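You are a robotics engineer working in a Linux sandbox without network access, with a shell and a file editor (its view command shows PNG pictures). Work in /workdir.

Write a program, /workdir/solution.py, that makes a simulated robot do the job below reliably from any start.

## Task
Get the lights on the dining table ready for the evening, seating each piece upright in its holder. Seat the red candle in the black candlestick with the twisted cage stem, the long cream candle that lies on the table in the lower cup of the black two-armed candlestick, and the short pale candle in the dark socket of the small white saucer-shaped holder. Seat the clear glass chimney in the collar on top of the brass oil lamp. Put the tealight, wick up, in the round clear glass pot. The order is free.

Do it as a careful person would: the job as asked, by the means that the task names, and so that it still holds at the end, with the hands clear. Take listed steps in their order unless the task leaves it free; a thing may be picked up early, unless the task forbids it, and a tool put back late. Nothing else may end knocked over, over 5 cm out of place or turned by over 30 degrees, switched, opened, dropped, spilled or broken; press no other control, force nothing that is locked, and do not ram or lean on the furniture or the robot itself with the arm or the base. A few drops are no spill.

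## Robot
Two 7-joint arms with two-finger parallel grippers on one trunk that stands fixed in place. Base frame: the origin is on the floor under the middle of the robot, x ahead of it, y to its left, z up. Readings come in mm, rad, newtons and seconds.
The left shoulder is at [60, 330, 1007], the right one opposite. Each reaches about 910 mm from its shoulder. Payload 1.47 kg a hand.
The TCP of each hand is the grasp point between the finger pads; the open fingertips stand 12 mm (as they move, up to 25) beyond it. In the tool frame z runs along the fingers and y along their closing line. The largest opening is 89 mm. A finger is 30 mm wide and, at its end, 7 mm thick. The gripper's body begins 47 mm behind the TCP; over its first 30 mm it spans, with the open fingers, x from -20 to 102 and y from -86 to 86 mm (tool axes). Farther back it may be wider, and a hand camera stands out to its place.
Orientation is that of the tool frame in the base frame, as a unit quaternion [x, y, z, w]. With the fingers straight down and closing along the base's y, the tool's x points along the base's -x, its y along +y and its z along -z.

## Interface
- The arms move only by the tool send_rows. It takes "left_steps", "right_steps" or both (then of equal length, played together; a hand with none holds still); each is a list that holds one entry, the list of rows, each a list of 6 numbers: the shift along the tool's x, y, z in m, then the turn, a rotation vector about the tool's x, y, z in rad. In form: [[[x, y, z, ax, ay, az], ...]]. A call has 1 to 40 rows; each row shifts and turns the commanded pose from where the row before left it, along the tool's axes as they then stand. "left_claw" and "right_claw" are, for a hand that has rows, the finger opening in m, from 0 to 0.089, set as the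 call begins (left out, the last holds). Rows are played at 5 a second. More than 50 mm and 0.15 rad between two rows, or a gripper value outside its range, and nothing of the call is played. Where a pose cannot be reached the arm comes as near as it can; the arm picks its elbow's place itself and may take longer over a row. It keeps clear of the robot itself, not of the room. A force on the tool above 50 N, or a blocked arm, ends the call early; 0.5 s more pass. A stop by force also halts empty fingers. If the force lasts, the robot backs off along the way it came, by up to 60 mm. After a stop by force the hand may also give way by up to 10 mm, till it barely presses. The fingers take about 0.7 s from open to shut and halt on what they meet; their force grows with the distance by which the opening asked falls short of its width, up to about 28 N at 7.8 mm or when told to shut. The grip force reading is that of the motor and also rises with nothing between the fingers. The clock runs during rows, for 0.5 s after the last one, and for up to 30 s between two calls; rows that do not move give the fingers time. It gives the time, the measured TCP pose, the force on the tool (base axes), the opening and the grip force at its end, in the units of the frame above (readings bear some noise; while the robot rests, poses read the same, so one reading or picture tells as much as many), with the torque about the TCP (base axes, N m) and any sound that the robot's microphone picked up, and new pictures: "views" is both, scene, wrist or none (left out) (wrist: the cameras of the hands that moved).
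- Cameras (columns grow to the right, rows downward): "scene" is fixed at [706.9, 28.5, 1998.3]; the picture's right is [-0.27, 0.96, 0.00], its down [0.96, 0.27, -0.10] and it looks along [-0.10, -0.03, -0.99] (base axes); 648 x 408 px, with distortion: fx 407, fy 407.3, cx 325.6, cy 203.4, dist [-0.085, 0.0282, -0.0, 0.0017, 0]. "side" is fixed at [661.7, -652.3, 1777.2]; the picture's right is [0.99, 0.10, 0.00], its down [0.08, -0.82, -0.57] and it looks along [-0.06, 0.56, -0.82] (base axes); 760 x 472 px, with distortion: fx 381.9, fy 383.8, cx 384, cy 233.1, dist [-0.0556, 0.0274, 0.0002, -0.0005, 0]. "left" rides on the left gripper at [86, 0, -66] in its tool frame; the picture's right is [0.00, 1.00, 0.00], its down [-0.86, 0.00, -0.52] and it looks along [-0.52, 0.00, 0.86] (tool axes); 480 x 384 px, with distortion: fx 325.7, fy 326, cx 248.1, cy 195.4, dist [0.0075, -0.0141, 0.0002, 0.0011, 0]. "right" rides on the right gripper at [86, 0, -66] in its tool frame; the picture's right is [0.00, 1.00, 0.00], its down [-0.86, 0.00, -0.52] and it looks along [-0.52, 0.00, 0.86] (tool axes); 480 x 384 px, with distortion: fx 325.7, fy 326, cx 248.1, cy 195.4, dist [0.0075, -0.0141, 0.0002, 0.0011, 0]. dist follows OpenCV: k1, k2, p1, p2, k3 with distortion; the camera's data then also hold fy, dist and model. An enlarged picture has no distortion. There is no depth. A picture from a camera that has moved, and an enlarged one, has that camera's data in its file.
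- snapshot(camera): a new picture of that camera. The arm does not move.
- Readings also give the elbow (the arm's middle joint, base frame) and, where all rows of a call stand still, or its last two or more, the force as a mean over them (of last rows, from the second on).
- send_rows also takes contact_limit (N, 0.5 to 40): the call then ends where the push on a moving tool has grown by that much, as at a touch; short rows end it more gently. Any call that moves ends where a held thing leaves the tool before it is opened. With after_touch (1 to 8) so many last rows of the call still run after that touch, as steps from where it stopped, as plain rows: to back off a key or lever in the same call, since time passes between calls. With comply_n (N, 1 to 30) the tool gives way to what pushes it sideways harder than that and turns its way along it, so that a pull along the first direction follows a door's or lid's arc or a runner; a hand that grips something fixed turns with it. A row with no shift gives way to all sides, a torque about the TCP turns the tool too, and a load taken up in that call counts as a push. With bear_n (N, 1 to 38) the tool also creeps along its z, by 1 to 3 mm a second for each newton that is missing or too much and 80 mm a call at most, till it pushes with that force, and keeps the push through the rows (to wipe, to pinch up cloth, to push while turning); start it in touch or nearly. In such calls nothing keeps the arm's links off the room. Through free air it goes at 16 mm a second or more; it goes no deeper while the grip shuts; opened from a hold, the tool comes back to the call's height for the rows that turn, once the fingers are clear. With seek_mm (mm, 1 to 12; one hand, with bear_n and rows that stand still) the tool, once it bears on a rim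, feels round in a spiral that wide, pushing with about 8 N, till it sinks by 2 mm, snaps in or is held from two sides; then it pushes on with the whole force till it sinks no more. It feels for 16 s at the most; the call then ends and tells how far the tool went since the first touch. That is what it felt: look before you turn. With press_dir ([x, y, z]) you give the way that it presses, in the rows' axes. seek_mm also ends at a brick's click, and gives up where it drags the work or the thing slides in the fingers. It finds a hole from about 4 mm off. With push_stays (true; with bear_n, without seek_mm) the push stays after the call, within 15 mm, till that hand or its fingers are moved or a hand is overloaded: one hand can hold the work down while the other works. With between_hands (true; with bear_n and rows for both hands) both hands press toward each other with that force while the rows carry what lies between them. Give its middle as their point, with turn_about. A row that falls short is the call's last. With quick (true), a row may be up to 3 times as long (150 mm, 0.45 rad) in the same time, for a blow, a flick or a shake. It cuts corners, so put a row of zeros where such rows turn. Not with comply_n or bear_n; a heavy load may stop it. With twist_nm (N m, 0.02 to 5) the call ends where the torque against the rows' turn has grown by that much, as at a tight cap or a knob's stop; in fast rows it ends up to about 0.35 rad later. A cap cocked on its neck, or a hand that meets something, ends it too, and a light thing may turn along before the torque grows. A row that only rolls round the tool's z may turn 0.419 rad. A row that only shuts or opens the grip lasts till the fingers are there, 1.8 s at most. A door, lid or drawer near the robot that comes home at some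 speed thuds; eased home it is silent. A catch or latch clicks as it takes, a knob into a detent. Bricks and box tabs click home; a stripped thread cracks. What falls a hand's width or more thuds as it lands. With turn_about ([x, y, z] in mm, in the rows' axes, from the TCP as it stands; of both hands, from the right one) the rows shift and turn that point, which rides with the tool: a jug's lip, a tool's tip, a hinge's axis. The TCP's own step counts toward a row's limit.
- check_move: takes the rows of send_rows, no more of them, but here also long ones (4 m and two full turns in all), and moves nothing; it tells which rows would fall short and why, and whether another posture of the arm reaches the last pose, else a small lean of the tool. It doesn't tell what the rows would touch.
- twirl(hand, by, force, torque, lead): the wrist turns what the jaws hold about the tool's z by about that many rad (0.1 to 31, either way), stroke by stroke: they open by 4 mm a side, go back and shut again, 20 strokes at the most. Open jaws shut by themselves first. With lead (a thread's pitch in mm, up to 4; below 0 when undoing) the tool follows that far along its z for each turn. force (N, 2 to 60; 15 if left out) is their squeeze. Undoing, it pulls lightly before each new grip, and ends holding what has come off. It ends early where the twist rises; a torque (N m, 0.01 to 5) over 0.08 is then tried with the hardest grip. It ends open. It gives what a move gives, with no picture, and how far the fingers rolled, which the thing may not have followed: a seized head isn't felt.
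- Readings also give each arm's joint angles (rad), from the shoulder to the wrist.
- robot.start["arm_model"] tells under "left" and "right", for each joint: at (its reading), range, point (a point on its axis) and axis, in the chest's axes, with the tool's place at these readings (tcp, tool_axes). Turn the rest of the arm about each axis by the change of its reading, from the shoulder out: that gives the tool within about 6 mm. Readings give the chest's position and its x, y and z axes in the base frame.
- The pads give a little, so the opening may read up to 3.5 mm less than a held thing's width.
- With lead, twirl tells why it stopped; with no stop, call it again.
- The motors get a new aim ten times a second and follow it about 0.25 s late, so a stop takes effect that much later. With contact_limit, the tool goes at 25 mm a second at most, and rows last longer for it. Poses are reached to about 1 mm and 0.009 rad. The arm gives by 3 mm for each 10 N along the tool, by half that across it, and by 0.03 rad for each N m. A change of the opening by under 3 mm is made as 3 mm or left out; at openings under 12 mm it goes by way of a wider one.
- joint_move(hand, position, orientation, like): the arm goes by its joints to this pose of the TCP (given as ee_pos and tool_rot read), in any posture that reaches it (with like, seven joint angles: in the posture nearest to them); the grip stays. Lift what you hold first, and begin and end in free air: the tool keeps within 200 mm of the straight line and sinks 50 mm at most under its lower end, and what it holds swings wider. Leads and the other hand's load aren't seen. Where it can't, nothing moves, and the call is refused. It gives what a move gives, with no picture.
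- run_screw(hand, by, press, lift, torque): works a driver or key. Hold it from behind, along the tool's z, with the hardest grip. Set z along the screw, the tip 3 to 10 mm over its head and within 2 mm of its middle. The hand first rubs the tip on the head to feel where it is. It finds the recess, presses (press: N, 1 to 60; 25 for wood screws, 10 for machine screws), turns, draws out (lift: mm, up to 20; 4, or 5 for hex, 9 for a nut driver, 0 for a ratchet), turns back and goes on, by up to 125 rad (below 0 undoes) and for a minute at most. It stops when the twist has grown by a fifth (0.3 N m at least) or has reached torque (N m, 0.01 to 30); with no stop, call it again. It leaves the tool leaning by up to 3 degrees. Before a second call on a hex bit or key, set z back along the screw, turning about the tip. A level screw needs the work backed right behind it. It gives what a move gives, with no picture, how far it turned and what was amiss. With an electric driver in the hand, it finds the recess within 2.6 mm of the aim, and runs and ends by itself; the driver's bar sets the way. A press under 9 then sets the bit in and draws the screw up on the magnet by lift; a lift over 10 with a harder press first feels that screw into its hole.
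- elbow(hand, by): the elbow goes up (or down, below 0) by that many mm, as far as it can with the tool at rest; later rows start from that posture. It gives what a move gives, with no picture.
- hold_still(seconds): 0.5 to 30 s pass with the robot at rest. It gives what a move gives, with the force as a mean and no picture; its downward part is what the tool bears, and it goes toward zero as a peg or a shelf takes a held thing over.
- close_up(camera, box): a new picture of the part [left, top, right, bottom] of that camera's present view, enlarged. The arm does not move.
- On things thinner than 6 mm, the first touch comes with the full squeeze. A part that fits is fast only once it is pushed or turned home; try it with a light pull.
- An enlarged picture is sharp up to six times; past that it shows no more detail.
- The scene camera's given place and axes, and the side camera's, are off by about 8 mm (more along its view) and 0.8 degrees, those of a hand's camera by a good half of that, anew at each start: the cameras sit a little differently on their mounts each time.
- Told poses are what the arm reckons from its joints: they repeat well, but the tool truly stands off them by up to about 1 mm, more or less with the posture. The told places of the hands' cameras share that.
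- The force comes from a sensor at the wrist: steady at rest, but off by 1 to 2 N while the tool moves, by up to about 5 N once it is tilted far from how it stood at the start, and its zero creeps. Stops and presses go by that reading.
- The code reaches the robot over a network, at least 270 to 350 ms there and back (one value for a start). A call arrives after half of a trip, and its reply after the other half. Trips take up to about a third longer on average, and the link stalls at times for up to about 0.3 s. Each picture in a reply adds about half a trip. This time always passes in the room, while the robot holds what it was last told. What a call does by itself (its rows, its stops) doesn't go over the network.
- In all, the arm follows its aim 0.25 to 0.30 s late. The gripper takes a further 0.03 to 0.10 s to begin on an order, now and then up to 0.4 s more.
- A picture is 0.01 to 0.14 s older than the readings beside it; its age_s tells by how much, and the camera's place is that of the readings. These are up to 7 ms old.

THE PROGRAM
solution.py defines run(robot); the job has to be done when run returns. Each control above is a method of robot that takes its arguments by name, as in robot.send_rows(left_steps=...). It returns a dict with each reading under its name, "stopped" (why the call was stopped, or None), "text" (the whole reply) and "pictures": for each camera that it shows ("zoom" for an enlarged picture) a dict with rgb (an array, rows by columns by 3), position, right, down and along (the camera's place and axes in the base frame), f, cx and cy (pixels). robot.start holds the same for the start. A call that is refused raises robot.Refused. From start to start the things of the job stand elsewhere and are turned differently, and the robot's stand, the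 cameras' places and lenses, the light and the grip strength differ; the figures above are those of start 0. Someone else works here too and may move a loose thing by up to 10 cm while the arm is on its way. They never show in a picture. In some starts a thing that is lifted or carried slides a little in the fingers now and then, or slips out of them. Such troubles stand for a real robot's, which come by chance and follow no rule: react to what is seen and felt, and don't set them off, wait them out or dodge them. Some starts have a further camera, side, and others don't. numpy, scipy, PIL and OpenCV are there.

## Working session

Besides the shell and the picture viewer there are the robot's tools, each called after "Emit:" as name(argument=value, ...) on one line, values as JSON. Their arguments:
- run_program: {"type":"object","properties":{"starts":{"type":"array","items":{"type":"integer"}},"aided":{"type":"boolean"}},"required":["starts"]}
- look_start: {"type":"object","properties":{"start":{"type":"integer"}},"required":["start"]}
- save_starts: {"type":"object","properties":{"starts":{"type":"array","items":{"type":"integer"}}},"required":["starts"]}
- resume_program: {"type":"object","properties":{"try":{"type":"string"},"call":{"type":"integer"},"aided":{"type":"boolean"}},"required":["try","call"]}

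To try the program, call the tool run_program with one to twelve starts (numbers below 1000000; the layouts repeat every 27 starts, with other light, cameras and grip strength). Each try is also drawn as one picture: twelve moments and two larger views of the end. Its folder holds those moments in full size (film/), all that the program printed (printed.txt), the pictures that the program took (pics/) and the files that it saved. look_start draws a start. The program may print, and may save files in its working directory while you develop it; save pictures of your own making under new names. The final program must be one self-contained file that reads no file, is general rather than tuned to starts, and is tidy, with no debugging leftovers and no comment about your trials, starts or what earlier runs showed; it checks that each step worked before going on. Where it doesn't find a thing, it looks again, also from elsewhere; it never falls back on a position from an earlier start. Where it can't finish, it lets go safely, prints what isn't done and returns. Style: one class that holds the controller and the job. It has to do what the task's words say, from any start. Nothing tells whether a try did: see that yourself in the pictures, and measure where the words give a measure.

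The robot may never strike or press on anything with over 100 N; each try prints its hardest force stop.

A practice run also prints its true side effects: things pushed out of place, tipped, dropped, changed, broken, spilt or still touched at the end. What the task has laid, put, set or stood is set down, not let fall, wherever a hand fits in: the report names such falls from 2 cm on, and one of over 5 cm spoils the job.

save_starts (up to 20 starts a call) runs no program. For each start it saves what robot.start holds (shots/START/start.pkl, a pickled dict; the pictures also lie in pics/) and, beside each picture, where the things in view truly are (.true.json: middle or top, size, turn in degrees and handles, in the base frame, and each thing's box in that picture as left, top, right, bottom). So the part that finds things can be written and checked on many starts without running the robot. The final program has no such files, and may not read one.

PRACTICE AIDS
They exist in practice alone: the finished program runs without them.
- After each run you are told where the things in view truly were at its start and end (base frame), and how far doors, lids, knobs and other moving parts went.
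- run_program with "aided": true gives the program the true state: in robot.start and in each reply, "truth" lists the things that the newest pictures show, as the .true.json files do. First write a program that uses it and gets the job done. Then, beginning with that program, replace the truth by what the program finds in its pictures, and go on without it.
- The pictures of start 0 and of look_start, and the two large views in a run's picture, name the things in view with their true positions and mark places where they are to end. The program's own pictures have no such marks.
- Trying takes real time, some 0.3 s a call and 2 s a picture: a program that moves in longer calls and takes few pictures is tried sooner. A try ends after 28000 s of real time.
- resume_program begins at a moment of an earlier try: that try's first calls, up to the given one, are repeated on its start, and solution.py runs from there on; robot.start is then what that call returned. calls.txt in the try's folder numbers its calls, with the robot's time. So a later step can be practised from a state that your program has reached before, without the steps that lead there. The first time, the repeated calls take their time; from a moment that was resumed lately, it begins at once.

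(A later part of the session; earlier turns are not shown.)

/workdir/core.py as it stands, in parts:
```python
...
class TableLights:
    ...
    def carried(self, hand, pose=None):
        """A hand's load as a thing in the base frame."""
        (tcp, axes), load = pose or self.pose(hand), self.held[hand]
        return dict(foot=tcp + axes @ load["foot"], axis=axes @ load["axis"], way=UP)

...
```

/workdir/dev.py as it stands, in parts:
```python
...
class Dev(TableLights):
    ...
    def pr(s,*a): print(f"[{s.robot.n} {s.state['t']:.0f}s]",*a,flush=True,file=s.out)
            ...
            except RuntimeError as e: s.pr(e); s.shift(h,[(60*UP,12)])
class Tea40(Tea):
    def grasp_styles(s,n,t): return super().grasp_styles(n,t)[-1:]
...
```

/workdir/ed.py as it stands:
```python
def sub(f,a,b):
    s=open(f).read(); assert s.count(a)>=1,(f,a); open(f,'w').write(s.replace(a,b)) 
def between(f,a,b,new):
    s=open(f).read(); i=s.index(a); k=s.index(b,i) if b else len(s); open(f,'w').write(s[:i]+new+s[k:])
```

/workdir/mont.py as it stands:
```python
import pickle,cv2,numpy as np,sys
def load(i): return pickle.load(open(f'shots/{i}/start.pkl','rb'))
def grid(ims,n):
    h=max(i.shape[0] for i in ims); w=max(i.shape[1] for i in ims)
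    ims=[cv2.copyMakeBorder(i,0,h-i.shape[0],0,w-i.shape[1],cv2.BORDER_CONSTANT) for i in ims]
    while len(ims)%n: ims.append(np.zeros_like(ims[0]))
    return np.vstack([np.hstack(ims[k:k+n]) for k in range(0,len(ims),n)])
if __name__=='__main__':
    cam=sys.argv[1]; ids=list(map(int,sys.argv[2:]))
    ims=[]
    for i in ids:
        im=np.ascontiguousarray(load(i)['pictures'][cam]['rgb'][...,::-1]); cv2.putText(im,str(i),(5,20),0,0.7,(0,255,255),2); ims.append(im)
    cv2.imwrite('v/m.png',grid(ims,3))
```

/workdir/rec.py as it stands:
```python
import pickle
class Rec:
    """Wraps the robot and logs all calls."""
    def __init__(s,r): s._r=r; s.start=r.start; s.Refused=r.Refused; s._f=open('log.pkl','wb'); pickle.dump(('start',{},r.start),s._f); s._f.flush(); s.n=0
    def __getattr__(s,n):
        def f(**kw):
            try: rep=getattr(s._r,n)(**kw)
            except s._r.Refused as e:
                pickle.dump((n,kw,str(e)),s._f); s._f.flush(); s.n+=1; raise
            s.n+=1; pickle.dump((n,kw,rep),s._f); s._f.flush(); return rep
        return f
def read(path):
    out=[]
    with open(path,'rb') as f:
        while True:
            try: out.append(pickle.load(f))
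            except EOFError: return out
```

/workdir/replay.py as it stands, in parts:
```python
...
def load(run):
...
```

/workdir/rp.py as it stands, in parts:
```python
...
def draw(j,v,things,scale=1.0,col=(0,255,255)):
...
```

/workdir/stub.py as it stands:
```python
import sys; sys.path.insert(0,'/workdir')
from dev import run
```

View /workdir/runs/030_start125/film.png

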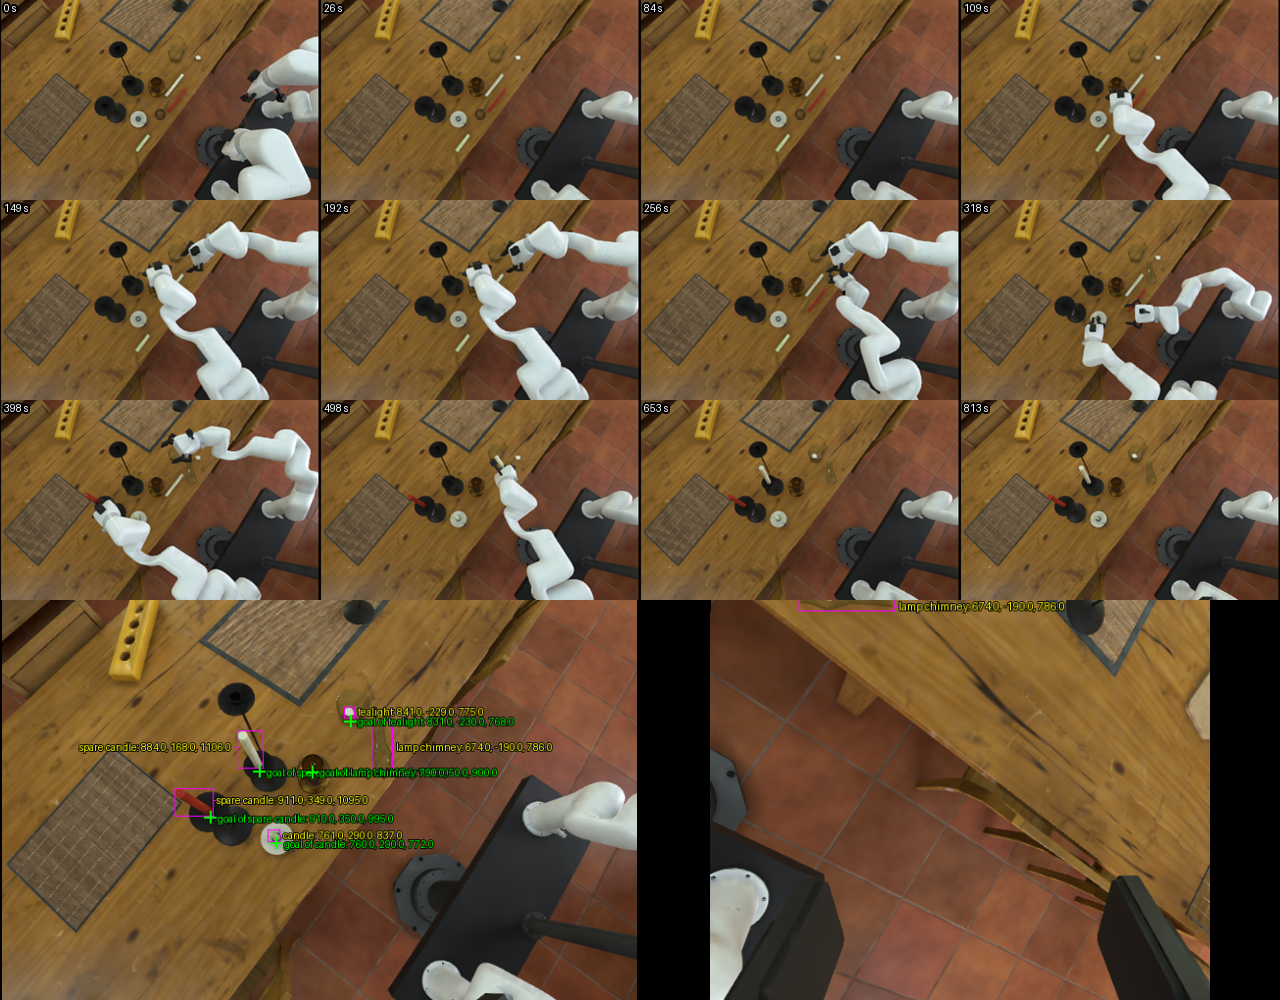

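```bash
cd /workdir && ls runs/030_start125/pics/*.png | sed -n 15,40p | xargs -n1 basename | tr '\n' ' '; cat src/3a_view.py; cat src/3b_cal.py
```

```text
037_zoom.png 038_zoom.png 039_zoom.png 041_zoom.png 045_zoom.png 046_zoom.png 047_left.png 050_left.png 059_zoom.png 060_zoom.png 061_left.png 065_left.png 066_zoom.png 071_zoom.png 072_zoom.png 073_left.png 077_left.png 078_zoom.png 083_zoom.png 084_zoom.png 085_left.png 089_left.png 090_zoom.png 095_zoom.png 096_zoom.png 097_left.png     # ---------------------------------------------------------------- pictures

    def make_view(self, camera, picture):
        """A picture with its lens, its told place and the pixels that the robot itself hides."""
        left, _, right = np.linalg.svd(np.column_stack([picture[key] for key in ("right", "down", "along")]))
        rgb = cv2.GaussianBlur(picture["rgb"].astype(np.float32), (0, 0), 0.7)
        view = dict(camera=camera, told=(np.array(picture["position"], float), left @ right), rgb=rgb,
                    focal=np.array([picture["f"], picture.get("fy", picture["f"])]),
                    centre=np.array([picture["cx"], picture["cy"]]), dist=picture.get("dist", np.zeros(5)),
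                    log=np.log(rgb + 6), hidden=np.zeros(rgb.shape[:2], np.uint8),
                    loads={load["name"]: self.carried(hand) for hand, load in self.held.items() if load})
        view = self.corrected(view, self.mounts[camera])
        for hand in HANDS:
            if hand == camera:
                self.hide_fingers(view, hand)
                continue
            centres, radii = self.arm_spheres(hand, self.joints(hand), self.gap(hand), None)
            for centre, radius in zip(centres[0], radii):
                if (centre - view["at"]) @ view["axes"][:, 2] > 2 * radius:
                    self.paint(view, view["hidden"], centre + 1.15 * radius * self.ring(12) @ view["axes"].T)
        return view

    @staticmethod
    def corrected(view, mount):
        """The view with the camera shifted and turned from its told place, along its own axes."""
        at, axes = view["told"]
        return dict(view, at=at + axes @ mount[:3], axes=axes @ turned(mount[3:]))

    @staticmethod
    def tool_of(view):
        at, axes = view["told"]
        axes = axes @ LENS_AXES.T
        return at - axes @ LENS, axes

    @staticmethod
    def ring(count):
        angles = np.arange(count) * 2 * np.pi / count
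        return np.column_stack([np.cos(angles), np.sin(angles), np.zeros(count)])

    @staticmethod
    def project(view, points):
        local = (points - view["at"]) @ view["axes"]
        flat = local[..., :2] / np.maximum(local[..., 2:], 5)
        if np.any(view["dist"]):
            k1, k2, p1, p2 = view["dist"][:4]
            square = np.minimum((flat ** 2).sum(-1, keepdims=True), 1.5)
            flat = flat * (1 + k1 * square + k2 * square ** 2 + 2 * flat.clip(-2, 2) @ [[p2], [p1]]) + square * [p2, p1]
        return flat * view["focal"] + view["centre"]

    def paint(self, view, mask, points):
        """Mark the convex hull of these points in a mask."""
        points = points[(points - view["at"]) @ view["axes"][:, 2] > 10]
        if len(points) > 2:
            pixels = self.project(view, points).clip(-3000, 3000).round().astype(np.int32)
            cv2.fillConvexPoly(mask, cv2.convexHull(pixels), 1)

    def hide_fingers(self, view, hand):
        tcp, axes = self.tool_of(view)
        side, tip = self.gap(hand) / 2, fingertip(self.gap(hand))
        for sign in (1, -1):
            for ends in (((tip + 1.5, 9), (tip - 40, 15)), ((tip - 30, 24), (tip - 62, 48))):
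                corners = [(x, sign * (side + y), z) for z, thick in ends for x in (-17, 17) for y in (-1, thick)]
                self.paint(view, view["hidden"], tcp + np.array(corners) @ axes.T)

    def photograph(self, camera, around=None):
        """A new view from a camera, enlarged to the part that holds these points if any are given."""
        if around is None:
            picture = self.call("snapshot", camera=camera)["pictures"][camera]
        else:
            whole = self.lenses[camera]
            if camera in HANDS:
                tcp, axes = self.pose(camera)
                whole = self.corrected(dict(whole, told=(tcp + axes @ LENS, axes @ LENS_AXES)), self.mounts[camera])
            size = np.array(whole["rgb"].shape[1::-1])
            pixels = self.project(whole, np.array(around)).clip(0, size)
            half = np.maximum(np.ptp(pixels, axis=0) / 2, size / 10)
            middle = ((pixels.min(0) + pixels.max(0)) / 2).clip(half, size - half)
            box = [int(edge) for edge in (*(middle - half), *(middle + half))]
            picture = self.call("close_up", camera=camera, box=box)["pictures"]["zoom"]
        view = self.make_view(camera, picture)
        if camera in HANDS:
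            tcp, axes = self.tool_of(view)
            twist = Rotation.from_matrix(axes) * Rotation.from_quat(self.state[camera + "_tool_rot"]).inv()
            self.bias[camera] = (tcp - self.state[camera + "_ee_pos"], twist.as_matrix())
        return view

    @staticmethod
    def sample(image, pixels):
        """The image's values at an array of pixel places."""
        flat = pixels.reshape(-1, 2).astype(np.float32)
        padded = np.resize(flat, (len(flat) // 1024 + 1, 1024, 2))
        values = cv2.remap(image, padded, None, cv2.INTER_LINEAR, borderMode=cv2.BORDER_CONSTANT)
        return values.reshape(-1, *image.shape[2:])[:len(flat)].reshape(pixels.shape[:-1] + image.shape[2:])

    def table_points(self, low, high, step):
        x, y = np.meshgrid(np.arange(low[0], high[0], step), np.arange(low[1], high[1], step), indexing="ij")
        return np.stack([x, y, np.full(x.shape, self.table)], -1)

    # ---------------------------------------------------------------- calibration

    def finger_misfit(self, views):
        """The camera mount that the open fingers' outline suggests, and its misfit in pixels as a function."""
        side, lines = self.gap(views[0]["camera"]) / 2, []
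        for s in (1, -1):
            lines += [((-14.9, s * side, 8), (-14.9, s * side, -8), (-1, 0, 0), 14),
                      ((-11, s * side, 12.1), (11, s * side, 12.1), (0, 0, 1), 14),
                      ((15.9, s * (side + 2), 11.6), (15.9, s * (side + 4.5), 11.6), (0, 0, 1), 4),
                      ((15.9, s * (side + 6.75), 9), (15.9, s * (side + 6.75), 0), (0, s, 0), 10)]
        points = np.vstack([np.linspace(a, b, count) for a, b, _, count in lines])
        along = np.vstack([np.tile(unit(np.subtract(b, a)), (count, 1)) for a, b, _, count in lines])
        outward = np.vstack([np.tile(out, (count, 1)) for _, _, out, count in lines])
        across = unit(np.cross(along, points - LENS))
        across *= np.sign((across * outward).sum(1, keepdims=True))
        lens, mount = dict(views[0], told=(LENS, LENS_AXES)), np.zeros(6)
        for reach in (30, 14, 6, 2):
            pixels = self.project(self.corrected(lens, mount), points)
            normals = unit(self.project(self.corrected(lens, mount), points + across) - pixels)
            seen = [self.nearest_edges(view, pixels, normals, np.full(len(points), DARK), reach) for view in views]
            found, strength = map(np.array, zip(*seen))

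            def misfit(mount, found=found, normals=normals, clear=strength > 0.6):
                return ((self.project(self.corrected(lens, mount), points) - found) * normals).sum(2)[clear]

            mount = least_squares(lambda m: np.r_[misfit(m), m / MOUNT_SPREAD * 0.7], mount, x_scale=MOUNT_SPREAD,
                                  loss="soft_l1" if reach > 10 else "cauchy", f_scale=max(0.3, reach / 10)).x
        return mount, misfit

    def grain(self, view, points):
        """The table's fine grain at these points, and where it is bare wood."""
        pixels = self.project(view, points)
        shade = self.sample(view["log"][..., :2].mean(2), pixels)
        fine = cv2.GaussianBlur(shade, (0, 0), 1.0) - cv2.GaussianBlur(shade, (0, 0), 4)
        seen = self.sample(1.0 - view["hidden"].astype(np.float32), pixels) > 0.99
        hue = self.sample(view["log"][..., 1] - view["log"][..., 0], pixels)
        wood = np.abs(cv2.GaussianBlur(hue, (0, 0), 1.5) - np.median(hue[seen])) < 0.15
        return fine, cv2.erode((seen & wood).astype(np.uint8), np.ones((7, 7)))

    def match_grain(self, views, pairs, reach):
        """Patches of the table that pairs of views both show: the two views, the two rays and a weight."""
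        step, half = 1.25, 14
        points = self.table_points((500, -620), (1000, 620), step)
        grains = [self.grain(view, points) for view in views]
        span, matches = half + reach, []
        for i, j in pairs:
            (fine, wood), (other, other_wood) = grains[i], grains[j]
            shared = cv2.blur((wood & other_wood).astype(np.float32), (2 * half + 1,) * 2) > 0.97
            for a, b in np.argwhere(shared[span:-span:20, span:-span:20]) * 20 + span:
                likeness = cv2.matchTemplate(other[a - span:a + span + 1, b - span:b + span + 1],
                                             fine[a - half:a + half + 1, b - half:b + half + 1], cv2.TM_CCOEFF_NORMED)
                row, column = np.unravel_index(likeness.argmax(), likeness.shape)
                if likeness.max() < 0.7 or min(row, column) < 1 or max(row, column) >= 2 * reach:
                    continue
                s = likeness[row - 1:row + 2, column - 1:column + 2].astype(float)
                cross = (s[2, 2] + s[0, 0] - s[0, 2] - s[2, 0]) / 4
                bend = -np.array([[s[2, 1] + s[0, 1] - 2 * s[1, 1], cross], [cross, s[1, 2] + s[1, 0] - 2 * s[1, 1]]])
                if np.linalg.eigvalsh(bend)[0] < 0.006:
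                    continue
                slope = np.array([s[2, 1] - s[0, 1], s[1, 2] - s[1, 0]]) / 2
                offset = step * (np.array([row, column]) - reach + np.linalg.solve(bend, slope))
                matches.append((i, j, (points[a, b] - views[i]["at"]) @ views[i]["axes"],
                                (points[a, b] + [*offset, 0] - views[j]["at"]) @ views[j]["axes"],
                                np.linalg.cholesky(bend / (1.03 - s[1, 1])).T / step))
        return [np.array(column) for column in zip(*matches)]

    def grain_misfit(self, views, matches, mounts, table):
        """How far matched rays miss each other on the table, and its slopes by each view's mount and the height."""
        first, second, rays, other_rays, weights = matches
        placed = [self.corrected(view, mount) for view, mount in zip(views, mounts)]
        at, axes = (np.array([view[key] for view in placed]) for key in ("at", "axes"))
        error, slopes = np.zeros((len(first), 2)), np.zeros((len(first), 2, mounts.size + 1))
        for sign, index, local in ((1, first, rays), (-1, second, other_rays)):
            ray = np.einsum("nij,nj->ni", axes[index], local)
            stretch = (table - at[index, 2:]) / ray[:, 2:]
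            error += sign * (at[index] + stretch * ray)[:, :2]
            slant = ray[:, :2] / ray[:, 2:]
            by_shift = axes[index, :2] - slant[..., None] * axes[index, 2:]
            by_mount = np.concatenate([by_shift, np.cross((stretch * local)[:, None], by_shift)], 2)
            for k in range(6):
                slopes[np.arange(len(first)), :, 6 * index + k] = sign * by_mount[..., k]
            slopes[..., -1] += sign * slant
        return np.einsum("nij,nj->ni", weights, error).ravel(), (weights @ slopes).reshape(2 * len(first), -1)

    def calibrate(self, views):
        """Find the cameras' true mounts and the table's height from the fingers and the table's grain.

        The unknowns are the three mounts, each view's own small error and the table's height.
        """
        cameras = (*HANDS, "scene")
        owner = np.array([cameras.index(view["camera"]) for view in views])
        near, far = np.flatnonzero(owner < 2), np.flatnonzero(owner == 2)
        mounts, fingers = zip(*(self.finger_misfit([view for view in views if view["camera"] == hand])
                                for hand in HANDS))
        spread = np.r_[MOUNT_SPREAD, MOUNT_SPREAD, 2.5 * MOUNT_SPREAD, np.tile(POSE_SPREAD, len(views)), 10]
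        x = np.r_[np.concatenate(mounts), np.zeros(len(spread) - 12)]
        to_views = np.kron(np.hstack([np.eye(3)[owner], np.diag(owner < 2)]), np.eye(6))
        to_views = np.block([[to_views, 0 * to_views[:, :1]], [np.eye(len(x))[-1]]])
        table = self.table
        for near_reach, far_reach in ((7, 32), (3, 8), (3, 3)):
            parts = [self.match_grain(placed, pairs, reach)
                     for placed in [[self.corrected(*pair) for pair in zip(views, (to_views @ x)[:-1].reshape(-1, 6))]]
                     for pairs, reach in (([(i, j) for i in near for j in near if i < j], near_reach),
                                          ([(i, j) for i in near for j in far], far_reach))]
            if not parts[0]:
                break
            matches = [np.concatenate(column) for column in zip(*filter(None, parts))]
            for loose in np.geomspace(far_reach / 2, 0.4, 12):
                error, slopes = self.grain_misfit(views, matches, (to_views @ x)[:-1].reshape(-1, 6), table + x[-1])
                slopes = slopes @ to_views * spread
                for k, misfit in enumerate(fingers):
                    part = slice(6 * k, 6 * k + 6)
                    rows = np.zeros((len(misfit(x[part])), len(x)))
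                    rows[:, part] = np.column_stack([misfit(x[part] + step) - misfit(x[part])
                                                     for step in np.diag(MOUNT_SPREAD * 1e-3)]) / 1e-3
                    error, slopes = np.r_[error, misfit(x[part])], np.vstack([slopes, rows])
                weight = 10 / (1 + (error / loose) ** 2)
                x = x - spread * np.linalg.solve(slopes.T * weight @ slopes + np.eye(len(x)),
                                                 slopes.T * weight @ error + x / spread)
            self.table = table + x[-1]
        self.mounts = dict(zip(cameras, x[:18].reshape(3, 6)))
        self.debug = x[18:-1].reshape(-1, 6), len(matches[0]), np.median(np.abs(error))
        return [self.corrected(*pair) for pair in zip(views, (to_views @ x)[:-1].reshape(-1, 6))]

    def find_table_edge(self, views):
        """The x of the table's near edge: where the floor's red gives way to wood."""
        points = self.table_points((400, -400), (700, 400), 2)
        hues = []
        for view in views:
            pixels = self.project(view, points)
            seen = self.sample(1 - view["hidden"].astype(np.float32), pixels) > 0.99
            hue = self.sample(view["log"][..., 1] - view["log"][..., 0], pixels)
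            hues.append(((hue[4:] - hue[:-4]).clip(-0.2, 0.2) * seen[4:] * seen[:-4]).sum(1))
        return points[np.sum(hues, 0).argmax() + 2, 0, 0]
```

View /workdir/runs/030_start126/film.png

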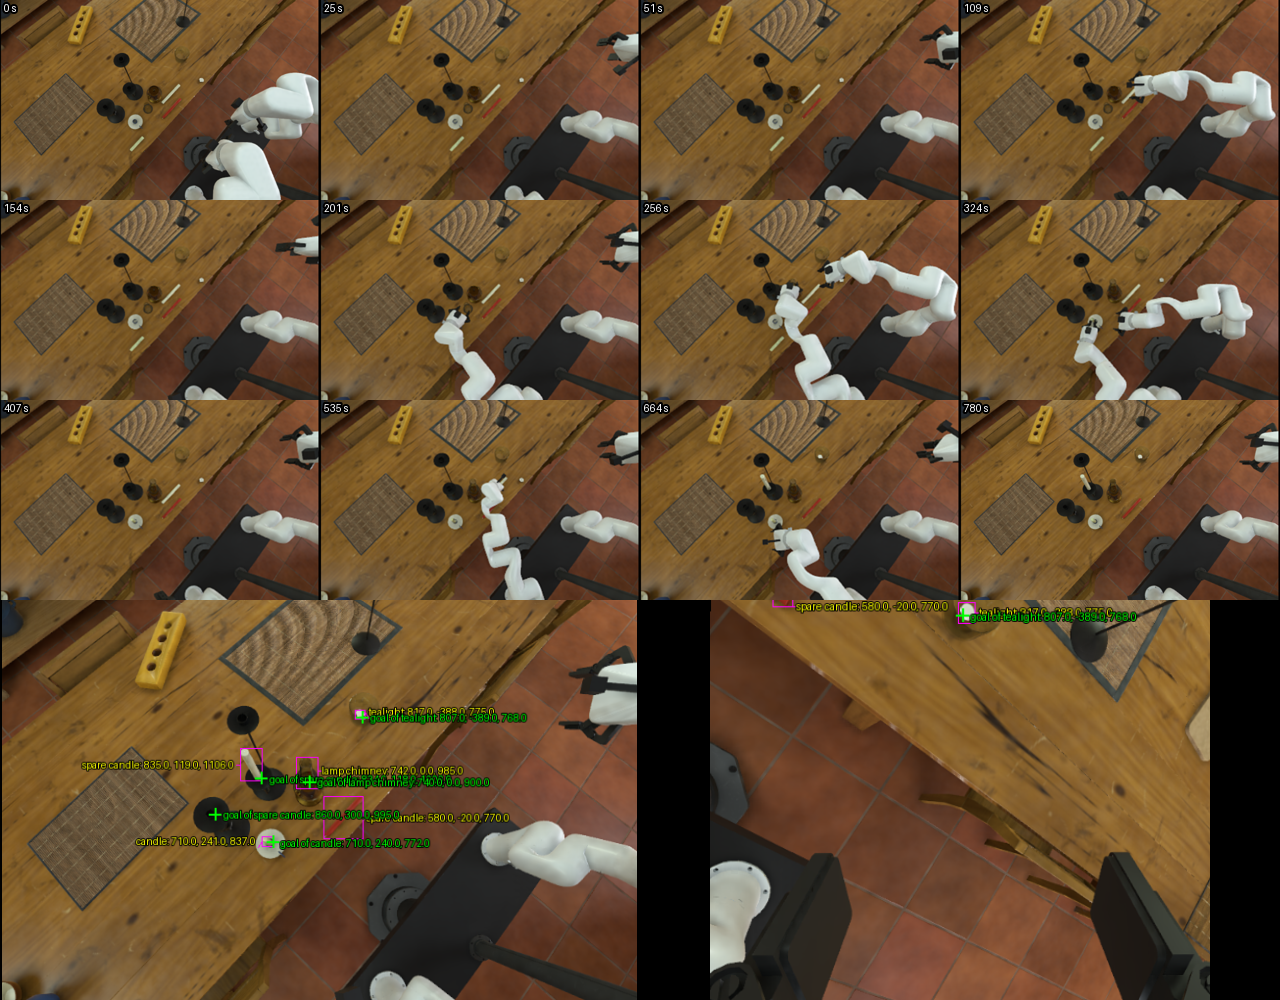

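```bash
cd /workdir && python3 - <<'E'
from ed import *
sub('dev.py','class Tea40(Tea):','''class Halt(Exception): pass
class First(Dev):
    """Stops at the first trouble."""
    def find(s,n,views,around=None,hand=None):
        r=super().find(n,views,around,hand)
        if around is None: s.pr('  find',n,round(r[0],2),r[1] and r[1]['foot'])
        return r
    def survey(s,shift):
        if s.things: raise Halt()
        return super().survey(shift)
    def attempt(s,*a):
        if not super().attempt(*a): raise Halt()
        return True
    def run(s):
        with suppress(Halt): super().run()
class Tea40(Tea):''')
E
echo First > mode.txt; cp stub.py solution.py
```

```text
(no output)
```

Emit:
run_program(starts=[125,126], aided=true)

```text
start 125: the program ran to its end; ended at 128 s after 53 calls; force stops 0; side effects: lamp chimney is still touched; picture: runs/031_start125/film.png
truly, at the start (base frame, mm): spare candle middle [630.0, 30.0, 770.0], turned 180.0 degrees; twisted candlestick socket top [910.0, 350.0, 995.0], turned 180.0 degrees; spare candle middle [710.0, -50.0, 770.0], turned 180.0 degrees; twin candlestick low socket top [884.0, 167.0, 1006.0], turned 180.0 degrees; candle middle [640.0, 395.0, 770.0], turned 180.0 degrees; chamberstick socket top [760.0, 290.0, 772.0], turned 120.0 degrees; lamp chimney middle [659.0, 182.0, 845.0], turned -68.0 degrees; lamp gallery top [790.0, 50.0, 900.0], turned 180.0 degrees; tealight middle [697.0, -328.0, 767.0], turned 43.0 degrees; glass pot top [831.0, -229.0, 768.0], turned -74.0 degrees
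truly, at the end (base frame, mm): spare candle middle [630.0, 30.0, 770.0], turned 180.0 degrees; twisted candlestick socket top [910.0, 350.0, 995.0], turned 180.0 degrees; spare candle middle [710.0, -50.0, 770.0], turned 180.0 degrees; twin candlestick low socket top [884.0, 167.0, 1006.0], turned 180.0 degrees; candle middle [640.0, 395.0, 770.0], turned 180.0 degrees; chamberstick socket top [760.0, 290.0, 772.0], turned 120.0 degrees; lamp chimney middle [769.0, 66.0, 1070.0], turned -5.0 degrees; lamp gallery top [790.0, 50.0, 900.0], turned 180.0 degrees; tealight middle [697.0, -328.0, 767.0], turned 43.0 degrees; glass pot top [831.0, -229.0, 768.0], turned -74.0 degrees; lamp wick wheel middle [790.0, 102.0, 888.0], turned to 0.0 degrees (shut 0.0, open 90.0); oil lamp middle [790.0, 50.0, 841.0], turned 180.0 degrees; twin candlestick middle [922.0, 135.0, 985.0], turned 180.0 degrees; glass pot middle [831.0, -229.0, 805.0], turned -74.0 degrees; twisted candlestick middle [910.0, 350.0, 886.0], turned 180.0 degrees; enamel chamberstick middle [748.0, 290.0, 782.0], turned 180.0 degrees
truly, parts that move: lamp wick wheel turns from 0 (shut) to 90 (open) degrees: 0 at the start, 0 to 0 on the way, 0 at the end
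Setback: the chimney and its holder are not seen together

start 126: the program ran to its end; ended at 435 s after 219 calls; force stops 0; side effects: none; picture: runs/031_start126/film.png
truly, at the start (base frame, mm): spare candle middle [580.0, -20.0, 770.0], turned 180.0 degrees; twisted candlestick socket top [860.0, 300.0, 995.0], turned 180.0 degrees; spare candle middle [660.0, -100.0, 770.0], turned 180.0 degrees; twin candlestick low socket top [834.0, 118.0, 1006.0], turned 180.0 degrees; candle middle [590.0, 345.0, 770.0], turned 180.0 degrees; chamberstick socket top [710.0, 240.0, 772.0], turned 120.0 degrees; lamp chimney middle [701.0, 110.0, 845.0], turned 10.0 degrees; lamp gallery top [740.0, 0.0, 900.0], turned 180.0 degrees; tealight middle [557.0, -351.0, 767.0], turned -51.0 degrees; glass pot top [807.0, -389.0, 768.0], turned -150.0 degrees
truly, at the end (base frame, mm): spare candle middle [861.0, 300.0, 1095.0], turned 71.0 degrees; twisted candlestick socket top [860.0, 300.0, 995.0], turned 180.0 degrees; spare candle middle [834.0, 117.0, 1106.0], turned 59.0 degrees; twin candlestick low socket top [834.0, 118.0, 1006.0], turned 180.0 degrees; candle middle [709.0, 241.0, 837.0], turned 34.0 degrees; chamberstick socket top [710.0, 240.0, 772.0], turned 120.0 degrees; lamp chimney middle [739.0, -2.0, 985.0], turned 32.0 degrees; lamp gallery top [740.0, 0.0, 900.0], turned 180.0 degrees; tealight middle [813.0, -392.0, 775.0], turned 13.0 degrees; glass pot top [806.0, -391.0, 768.0], turned -150.0 degrees
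truly, parts that move: lamp wick wheel turns from 0 (shut) to 90 (open) degrees: 0 at the start, 0 to 0 on the way, 0 at the end
All five pieces are seated.
```

```bash
cd /workdir && cp solution_v30.py solution.py; for d in runs/031_*; do echo == $d; cut -c1-220 $d/dev.txt; done
```

```text
== runs/031_start125
[30 54s]   find saucer 0.99 [761.61 290.25 758.92]
[30 54s]   find twisted stick 0.65 [912.15 349.87 758.92]
[30 54s]   find twin stick 0.62 [886.24 167.57 758.92]
[30 54s]   find lamp 0.55 [790.67  50.1  758.92]
[30 54s]   find red candle 0.93 [630.57 -69.77 769.92]
[30 54s]   find cream candle 1.0 [ 710.63 -150.15  769.92]
[30 54s]   find short candle 1.0 [641.73 329.91 769.92]
[30 54s]   find tealight 0.99 [ 697.04 -328.05  758.92]
[30 54s]   find pot 0.65 [ 831.53 -229.38  758.92]
[30 54s]   find chimney 0.81 [660.56 182.32 758.92]
[30 54s] looked 758.9 564.0 missing set()
[32 54s] direct chimney (np.float64(1.05), 'left')
[32 54s] take chimney left 42.0 120 -75.0 [-0.11  0.49  0.15  1.81  1.03  0.89  1.14]
[37 91s]  relocate chimney False [0.94 1.99] (array([ 2.1, -1.3, -1.1]), 0)
[39 97s]  relocate chimney False [0.58 0.75] (array([ 2.6, -0.8, -1.1]), 0)
[43 108s]  took True 47.6
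[48 111s]  relocate lamp False [0.87 0.97] (array([ 2.2,  0.2, -1.1]), 0)
[52 120s]  measure False [-0.01  0.13  0.15  0.16] 0.56 [ 26.29 -12.66   0.02] [-2.74 -0.27  0.09] | off [-2.61  1.65 39.77] err [ 23.3 -15.8  33.7] 25 [ 2.2  0.2 -1.1]
[52 120s] !! chimney the chimney and its holder are not seen together
== runs/031_start126
[30 51s]   find saucer 0.99 [711.15 239.47 760.09]
[30 51s]   find twisted stick 0.68 [860.83 299.47 760.09]
[30 51s]   find twin stick 0.64 [835.36 117.5  760.09]
[30 51s]   find lamp 0.58 [740.74  -0.05 760.09]
[30 51s]   find red candle 0.95 [ 581.35 -120.49  771.09]
[30 51s]   find cream candle 1.0 [ 661.37 -200.19  771.09]
[30 51s]   find short candle 1.0 [591.3  278.9  771.09]
[30 51s]   find tealight 0.99 [ 558.98 -350.72  760.09]
[30 51s]   find pot 0.64 [ 808.74 -388.3   760.09]
[30 51s]   find chimney 0.73 [702.42 109.61 760.09]
[30 51s] looked 760.1 516.0 missing set()
[32 51s] direct chimney (np.float64(1.03), 'left')
[32 51s] take chimney left 42.0 120 -75.0 [0.09 0.63 0.06 1.6  1.06 0.86 1.26]
[37 88s]  relocate chimney False [0.87 1.81] (array([-1. , -0.6,  0.1]), 0)
[39 94s]  relocate chimney False [0.57 0.63] (array([-1.3, -0.8,  0.1]), 0)
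[43 105s]  took True 42.2
[48 108s]  relocate lamp False [0.81 1.23] (array([-0.8, -0.4,  0.1]), 0)
[52 118s]  measure True [0.57 0.57 0.58 0.55] 0.58 [-1.27 -1.1   0.01] [-1.33 -0.68  1.25] | off [-0.42  0.31 41.08] err [-0.4 -0.2  1.4] 0 [-2.2 -1.1  1.3]
[55 122s]  measure True [0.62 0.62 0.62 0.62] 0.53 [-0.2  -0.21 -0.  ] [-0.12  0.45 -0.15] | off [-0.16 -0.24 25.91] err [-1.2 -0.3  1.1] 0 [-2.3 -0.6  1.2]
[57 131s]   stopped send_rows stopped in row 22 (left hand): the force on the tool changed by as much as 
[57 131s]  lower 0.4 [-0.1, -0.1, 0.9]
[62 137s]  in_holder chimney True 0.62 1.9 [ 0.25 -2.5  -0.73] [0.01 0.01] (array([739.,  -2., 985.]), 0, 32.0)
[66 144s] direct short candle (np.float64(1.24), 'left')
[66 144s] take short candle left 35.0 75 0.0 [-0.4   0.59  0.14  1.82  0.61  1.01 -2.25]
[71 154s]  relocate short candle False [1.   1.64] (array([-0.1, -2.5,  1.1]), 90)
[73 158s]  relocate short candle False [1. 1.] (array([ 0.1, -2.4,  1.1]), 90)
[77 167s]  took True 21.8
[82 174s]  relocate saucer False [0.98 2.11] (array([-0.1, -1.6,  0.1]), 0)
[87 187s]  measure True [0.96 0.82 0.97 0.96] 0.81 [-0.88  0.79 -0.01] [ 0.9   0.84 -0.15] | off [-0.23 -2.96 53.48] err [-0.5 -1.1 -0.6] 0 [ 0.8 -0.8 -0.1]
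[90 191s]  measure True [0.96 0.97 0.96 0.96] 0.91 [ 0.63  0.75 -0.  ] [-0.75 -1.14 -0.43] | off [ 1.21  0.91 32.53] err [ 0.1 -1.2 -1. ] 0 [ 0.  -1.9 -0.5]
[92 200s]   stopped send_rows stopped in row 27 (left hand): the force on the tool changed by as much as 
[92 200s]  lower -0.6 [0.1, -0.1, 0.6]
[97 206s]  in_holder short candle True 0.97 1.8 [-1.38  0.94 -1.5 ] [0. 0.] (array([709., 241., 837.]), 0, 34.0)
[102 213s] direct red candle (np.float64(1.33), 'left')
[102 213s] take red candle left 35.0 75 0.0 [ 0.35  0.66  0.17  1.77  0.85  0.6  -1.79]
[107 221s]  relocate red candle False [0.97 1.07] (array([ 0. , -0.1,  1.1]), 90)
[109 226s]  relocate red candle False [1.   0.67] (array([-0.2,  0.2,  1.1]), 90)
[113 235s]  took True 21.8
[119 243s]  relocate twisted stick False [0.65 1.49] (array([ 0.1, -1.5,  0.1]), 0)
[123 252s]  measure True [0.83 0.82 0.83 0.75] 0.95 [-0.35  1.33 -0.  ] [-0.86  0.8   0.74] | off [ 2.3  -1.72 44.86] err [-1.2 -0.9  0.7] 1 [-0.7 -0.7  0.8]
[126 256s]  measure True [0.84 0.84 0.84 0.65] 0.94 [ 0.99  1.12 -0.  ] [ 1.01 -0.56 -0.57] | off [-0.14 -0.12 25.13] err [-0.2 -1.3 -0.6] 0 [ 0.3 -1.3  0.3]
[128 264s]   stopped send_rows stopped in row 22 (left hand): the force on the tool changed by as much as 
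[128 264s]  lower -0.2 [-0.2, -0.6, 1.3]
[133 270s]  in_holder red candle True 0.98 1.7 [-0.3   0.74 -2.3 ] [0. 0.] (array([ 861.,  300., 1095.]), 0, 71.0)
[137 278s] direct cream candle None
[137 278s] direct cream candle (np.float64(1.41), 'left')
[137 278s] relay (np.float64(1.77), 'right')
[137 278s] take cream candle right -5.0 32.0 180.0 [ 0.25  0.71 -0.01  1.57  0.12  0.85 -1.42]
[142 286s]  relocate cream candle False [1.   2.21] (array([0.8, 2.7, 1.1]), 90)
[144 291s]  relocate cream candle False [1.   0.59] (array([0.9, 4.5, 1.1]), 90)
[148 301s]  took True 21.8
[148 301s] lay down right
[150 309s]   stopped send_rows stopped in row 16 (right hand): the force on the tool changed by as much as
[156 316s] direct cream candle (np.float64(1.41), 'left')
[156 316s] take cream candle left 35.0 75 0.0 [ 0.49  0.85  0.23  1.48  0.65  0.55 -1.48]
[162 326s]  relocate cream candle False [1.   1.02] (array([-0.2,  0.8,  1.1]), 90)
[164 331s]  relocate cream candle False [1.   0.65] (array([-0.4,  0.9,  1.1]), 90)
[168 340s]  took True 21.8
[174 348s]  relocate twin stick False [0.76 1.24] (array([ 0.1, -1.9,  0.1]), 0)
[178 357s]  measure True [0.79 0.78 0.68 0.79] 0.78 [ 0.1   1.69 -0.  ] [-0.07  0.66  1.51] | off [ 1.88 -1.44 42.44] err [-0.3 -1.2  1. ] 0 [-0.  -1.3  1.6]
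[181 361s]  measure True [0.83 0.82 0.8  0.83] 0.81 [ 0.27  0.05 -0.  ] [-0.16 -0.16  0.01] | off [ 1.01 -0.09 25.13] err [ 0.  -0.6  0.7] 0 [-0.2 -1.4  1.6]
[183 369s]   stopped send_rows stopped in row 21 (left hand): the force on the tool changed by as much as 
[183 369s]  lower -1.0 [0.0, -0.7, 1.4]
[188 375s]  in_holder cream candle True 0.98 1.8 [-1.17  0.11 -0.54] [-0.  0.] (array([ 834.,  117., 1106.]), 0, 59.0)
[192 383s] direct tealight (np.float64(1.22), 'right')
[192 383s] take tealight right 68.0 5 -75.0 [-0.07  0.36  0.14  2.16 -0.72  0.68  1.95]
[197 391s]  relocate tealight False [1. 1.] (array([ 1.9, -2.7,  0.6]), 0)
[199 396s]  relocate tealight False [1. 1.] (array([ 1.8, -3.2,  0.6]), 0)
[203 405s]  took True 36.3
[208 409s]  relocate pot False [0.77 1.44] (array([ 1.2, -0.8,  0.1]), 0)
[210 414s]  relocate pot False [0.73 0.57] (array([ 1.4, -0.9,  0.1]), 0)
[212 424s]   stopped send_rows stopped in row 32 (right hand): the force on the tool changed by as much as
[212 424s]  lower 20.9 [0.5, 0.3, 0.9]
[214 426s]   TRUTH moved tealight [ 814. -391.  799.] [ 813. -392.  775.] 0 13.0
[218 430s]  in_holder tealight True 0.97 2.0 [ 7.07 -3.08 -3.25] [-0.05  0.03] (array([ 813., -392.,  775.]), 0, 13.0)
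```

```bash
cd /workdir && cat > t30.py <<'E'
from replay import *
from mont import grid
from rp import draw
from core import *
np.set_printoptions(precision=2,suppress=True,linewidth=200)
L,at,view=load('031_start125')
ims=[]
for i,(n,k,r) in enumerate(L):
    if i>=36 and isinstance(r,dict):
        t=[x for x in r.get('truth') or [] if x['name']=='lamp chimney']
        print(i,n,r['left_finger_gap'],r['left_contact_force'],r['left_wrist_torque'],r['left_ee_pos'],t and {k:v for k,v in t[0].items() if k not in('box','name')})
        if n in('snapshot','close_up') and k['camera']!='scene':
            j=at(i); v=view(i); T={l['name']:j.carried(h) for h,l in j.held.items() if l} or {'chimney':j.things['chimney']}
            ims.append(draw(j,v,T))
cv2.imwrite('v/m.png',grid(ims,3))
E
python3 t30.py
```

```text
Traceback (most recent call last):
  File "/workdir/t30.py", line 11, in <module>
    print(i,n,r['left_finger_gap'],r['left_contact_force'],r['left_wrist_torque'],r['left_ee_pos'],t and {k:v for k,v in t[0].items() if k not in('box','name')})
              ~^^^^^^^^^^^^^^^^^^^
KeyError: 'left_finger_gap'
```

View /workdir/v/m.png

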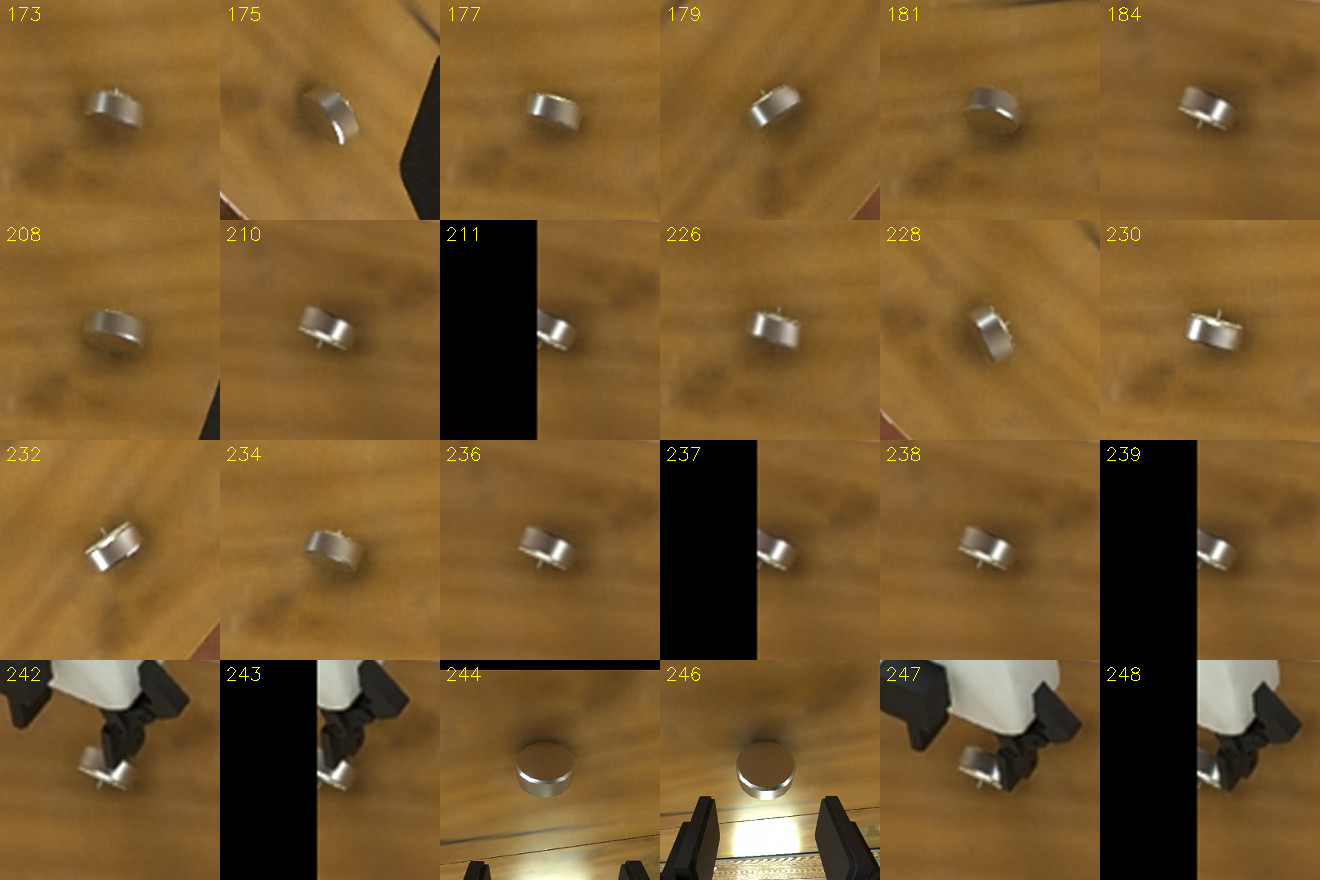

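```bash
cd /workdir && sed -i "s/print(i,n,r\['left_finger_gap'\],r\['left_contact_force'\],r\['left_wrist_torque'\],r\['left_ee_pos'\],/print(i,n,r.get('left_finger_gap'),r.get('left_contact_force'),r.get('left_wrist_torque'),r.get('left_ee_pos'),/" t30.py && python3 t30.py
```

```text
36 close_up None None None None {'centre': [659.0, 182.0, 845.0], 'size': [54.0, 54.0, 170.0], 'yaw': -68.0, 'tilt': 0, 'foot_top_z': [760.0, 930.0]}
37 snapshot None None None None {'centre': [659.0, 182.0, 845.0], 'size': [54.0, 54.0, 170.0], 'yaw': -68.0, 'tilt': 0, 'foot_top_z': [760.0, 930.0]}
38 send_rows 62.8 [0.0, 0.4, -0.1] [-0.06, -0.01, -0.01] [647.7, 226.7, 922.1] {'centre': [659.0, 182.0, 845.0], 'size': [54.0, 54.0, 170.0], 'yaw': -68.0, 'tilt': 0, 'foot_top_z': [760.0, 930.0]}
39 snapshot None None None None {'centre': [659.0, 182.0, 845.0], 'size': [54.0, 54.0, 170.0], 'yaw': -68.0, 'tilt': 0, 'foot_top_z': [760.0, 930.0]}
40 send_rows 62.8 [0.1, 0.9, 0.0] [-0.08, 0.01, -0.04] [656.5, 193.0, 892.0] {'centre': [659.0, 182.0, 845.0], 'size': [54.0, 54.0, 170.0], 'yaw': -68.0, 'tilt': 0, 'foot_top_z': [760.0, 930.0]}
41 send_rows 62.8 [0.0, 0.6, 0.0] [-0.07, 0.0, -0.02] [660.1, 184.8, 883.0] {'centre': [659.0, 182.0, 845.0], 'size': [54.0, 54.0, 170.0], 'yaw': -68.0, 'tilt': 0, 'foot_top_z': [760.0, 930.0]}
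42 send_rows 48.1 [-0.2, 0.8, 0.1] [-0.09, 0.02, -0.03] [660.0, 185.1, 883.1] {'centre': [660.0, 182.0, 845.0], 'size': [54.0, 54.0, 170.0], 'yaw': -67.0, 'tilt': 1, 'foot_top_z': [760.0, 931.0]}
43 send_rows 47.6 [-0.1, 0.7, -0.6] [-0.07, -0.02, -0.02] [659.6, 184.5, 928.4] {'centre': [660.0, 181.0, 849.0], 'size': [54.0, 54.0, 170.0], 'yaw': -65.0, 'tilt': 1, 'foot_top_z': [763.0, 934.0]}
44 joint_move 46.7 [-0.5, 1.0, -0.4] [-0.08, -0.02, -0.03] [710.0, 118.9, 1066.3] {'centre': [710.0, 119.0, 986.0], 'size': [54.0, 54.0, 170.0], 'yaw': -34.0, 'tilt': 2, 'foot_top_z': [900.0, 1073.0]}
45 joint_move 46.7 [-0.2, 1.2, -0.5] [-0.1, 0.02, -0.1] [731.7, 94.8, 1074.9] {'centre': [735.0, 92.0, 995.0], 'size': [54.0, 54.0, 170.0], 'yaw': -22.0, 'tilt': 1, 'foot_top_z': [910.0, 1080.0]}
46 close_up None None None None {'centre': [735.0, 92.0, 995.0], 'size': [54.0, 54.0, 170.0], 'yaw': -22.0, 'tilt': 1, 'foot_top_z': [909.0, 1080.0]}
47 close_up None None None None {'centre': [735.0, 92.0, 995.0], 'size': [54.0, 54.0, 170.0], 'yaw': -22.0, 'tilt': 1, 'foot_top_z': [910.0, 1080.0]}
48 snapshot None None None None {'centre': [735.0, 92.0, 995.0], 'size': [54.0, 54.0, 170.0], 'yaw': -22.0, 'tilt': 1, 'foot_top_z': [910.0, 1080.0]}
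49 send_rows 42.1 [-2.3, 2.8, 0.6] [0.22, 0.25, -0.04] [786.4, 53.7, 1062.6] {'centre': [767.0, 68.0, 989.0], 'size': [54.0, 54.0, 170.0], 'yaw': -4.0, 'tilt': 25, 'foot_top_z': [897.0, 1082.0]}
50 joint_move 42.1 [-2.0, 2.2, 0.8] [0.12, 0.23, -0.05] [786.4, 53.4, 1063.1] {'centre': [767.0, 67.0, 990.0], 'size': [54.0, 54.0, 170.0], 'yaw': -4.0, 'tilt': 25, 'foot_top_z': [897.0, 1083.0]}
51 snapshot None None None None {'centre': [767.0, 67.0, 990.0], 'size': [54.0, 54.0, 170.0], 'yaw': -4.0, 'tilt': 25, 'foot_top_z': [897.0, 1083.0]}
52 close_up None None None None {'centre': [767.0, 67.0, 990.0], 'size': [54.0, 54.0, 170.0], 'yaw': -4.0, 'tilt': 25, 'foot_top_z': [897.0, 1083.0]}
53 send_rows 42.1 [-0.8, 0.7, 0.0] [-0.03, -0.04, -0.01] [787.4, 52.5, 1143.6] {'centre': [769.0, 66.0, 1070.0], 'size': [54.0, 54.0, 170.0], 'yaw': -5.0, 'tilt': 25, 'foot_top_z': [977.0, 1163.0]}
```

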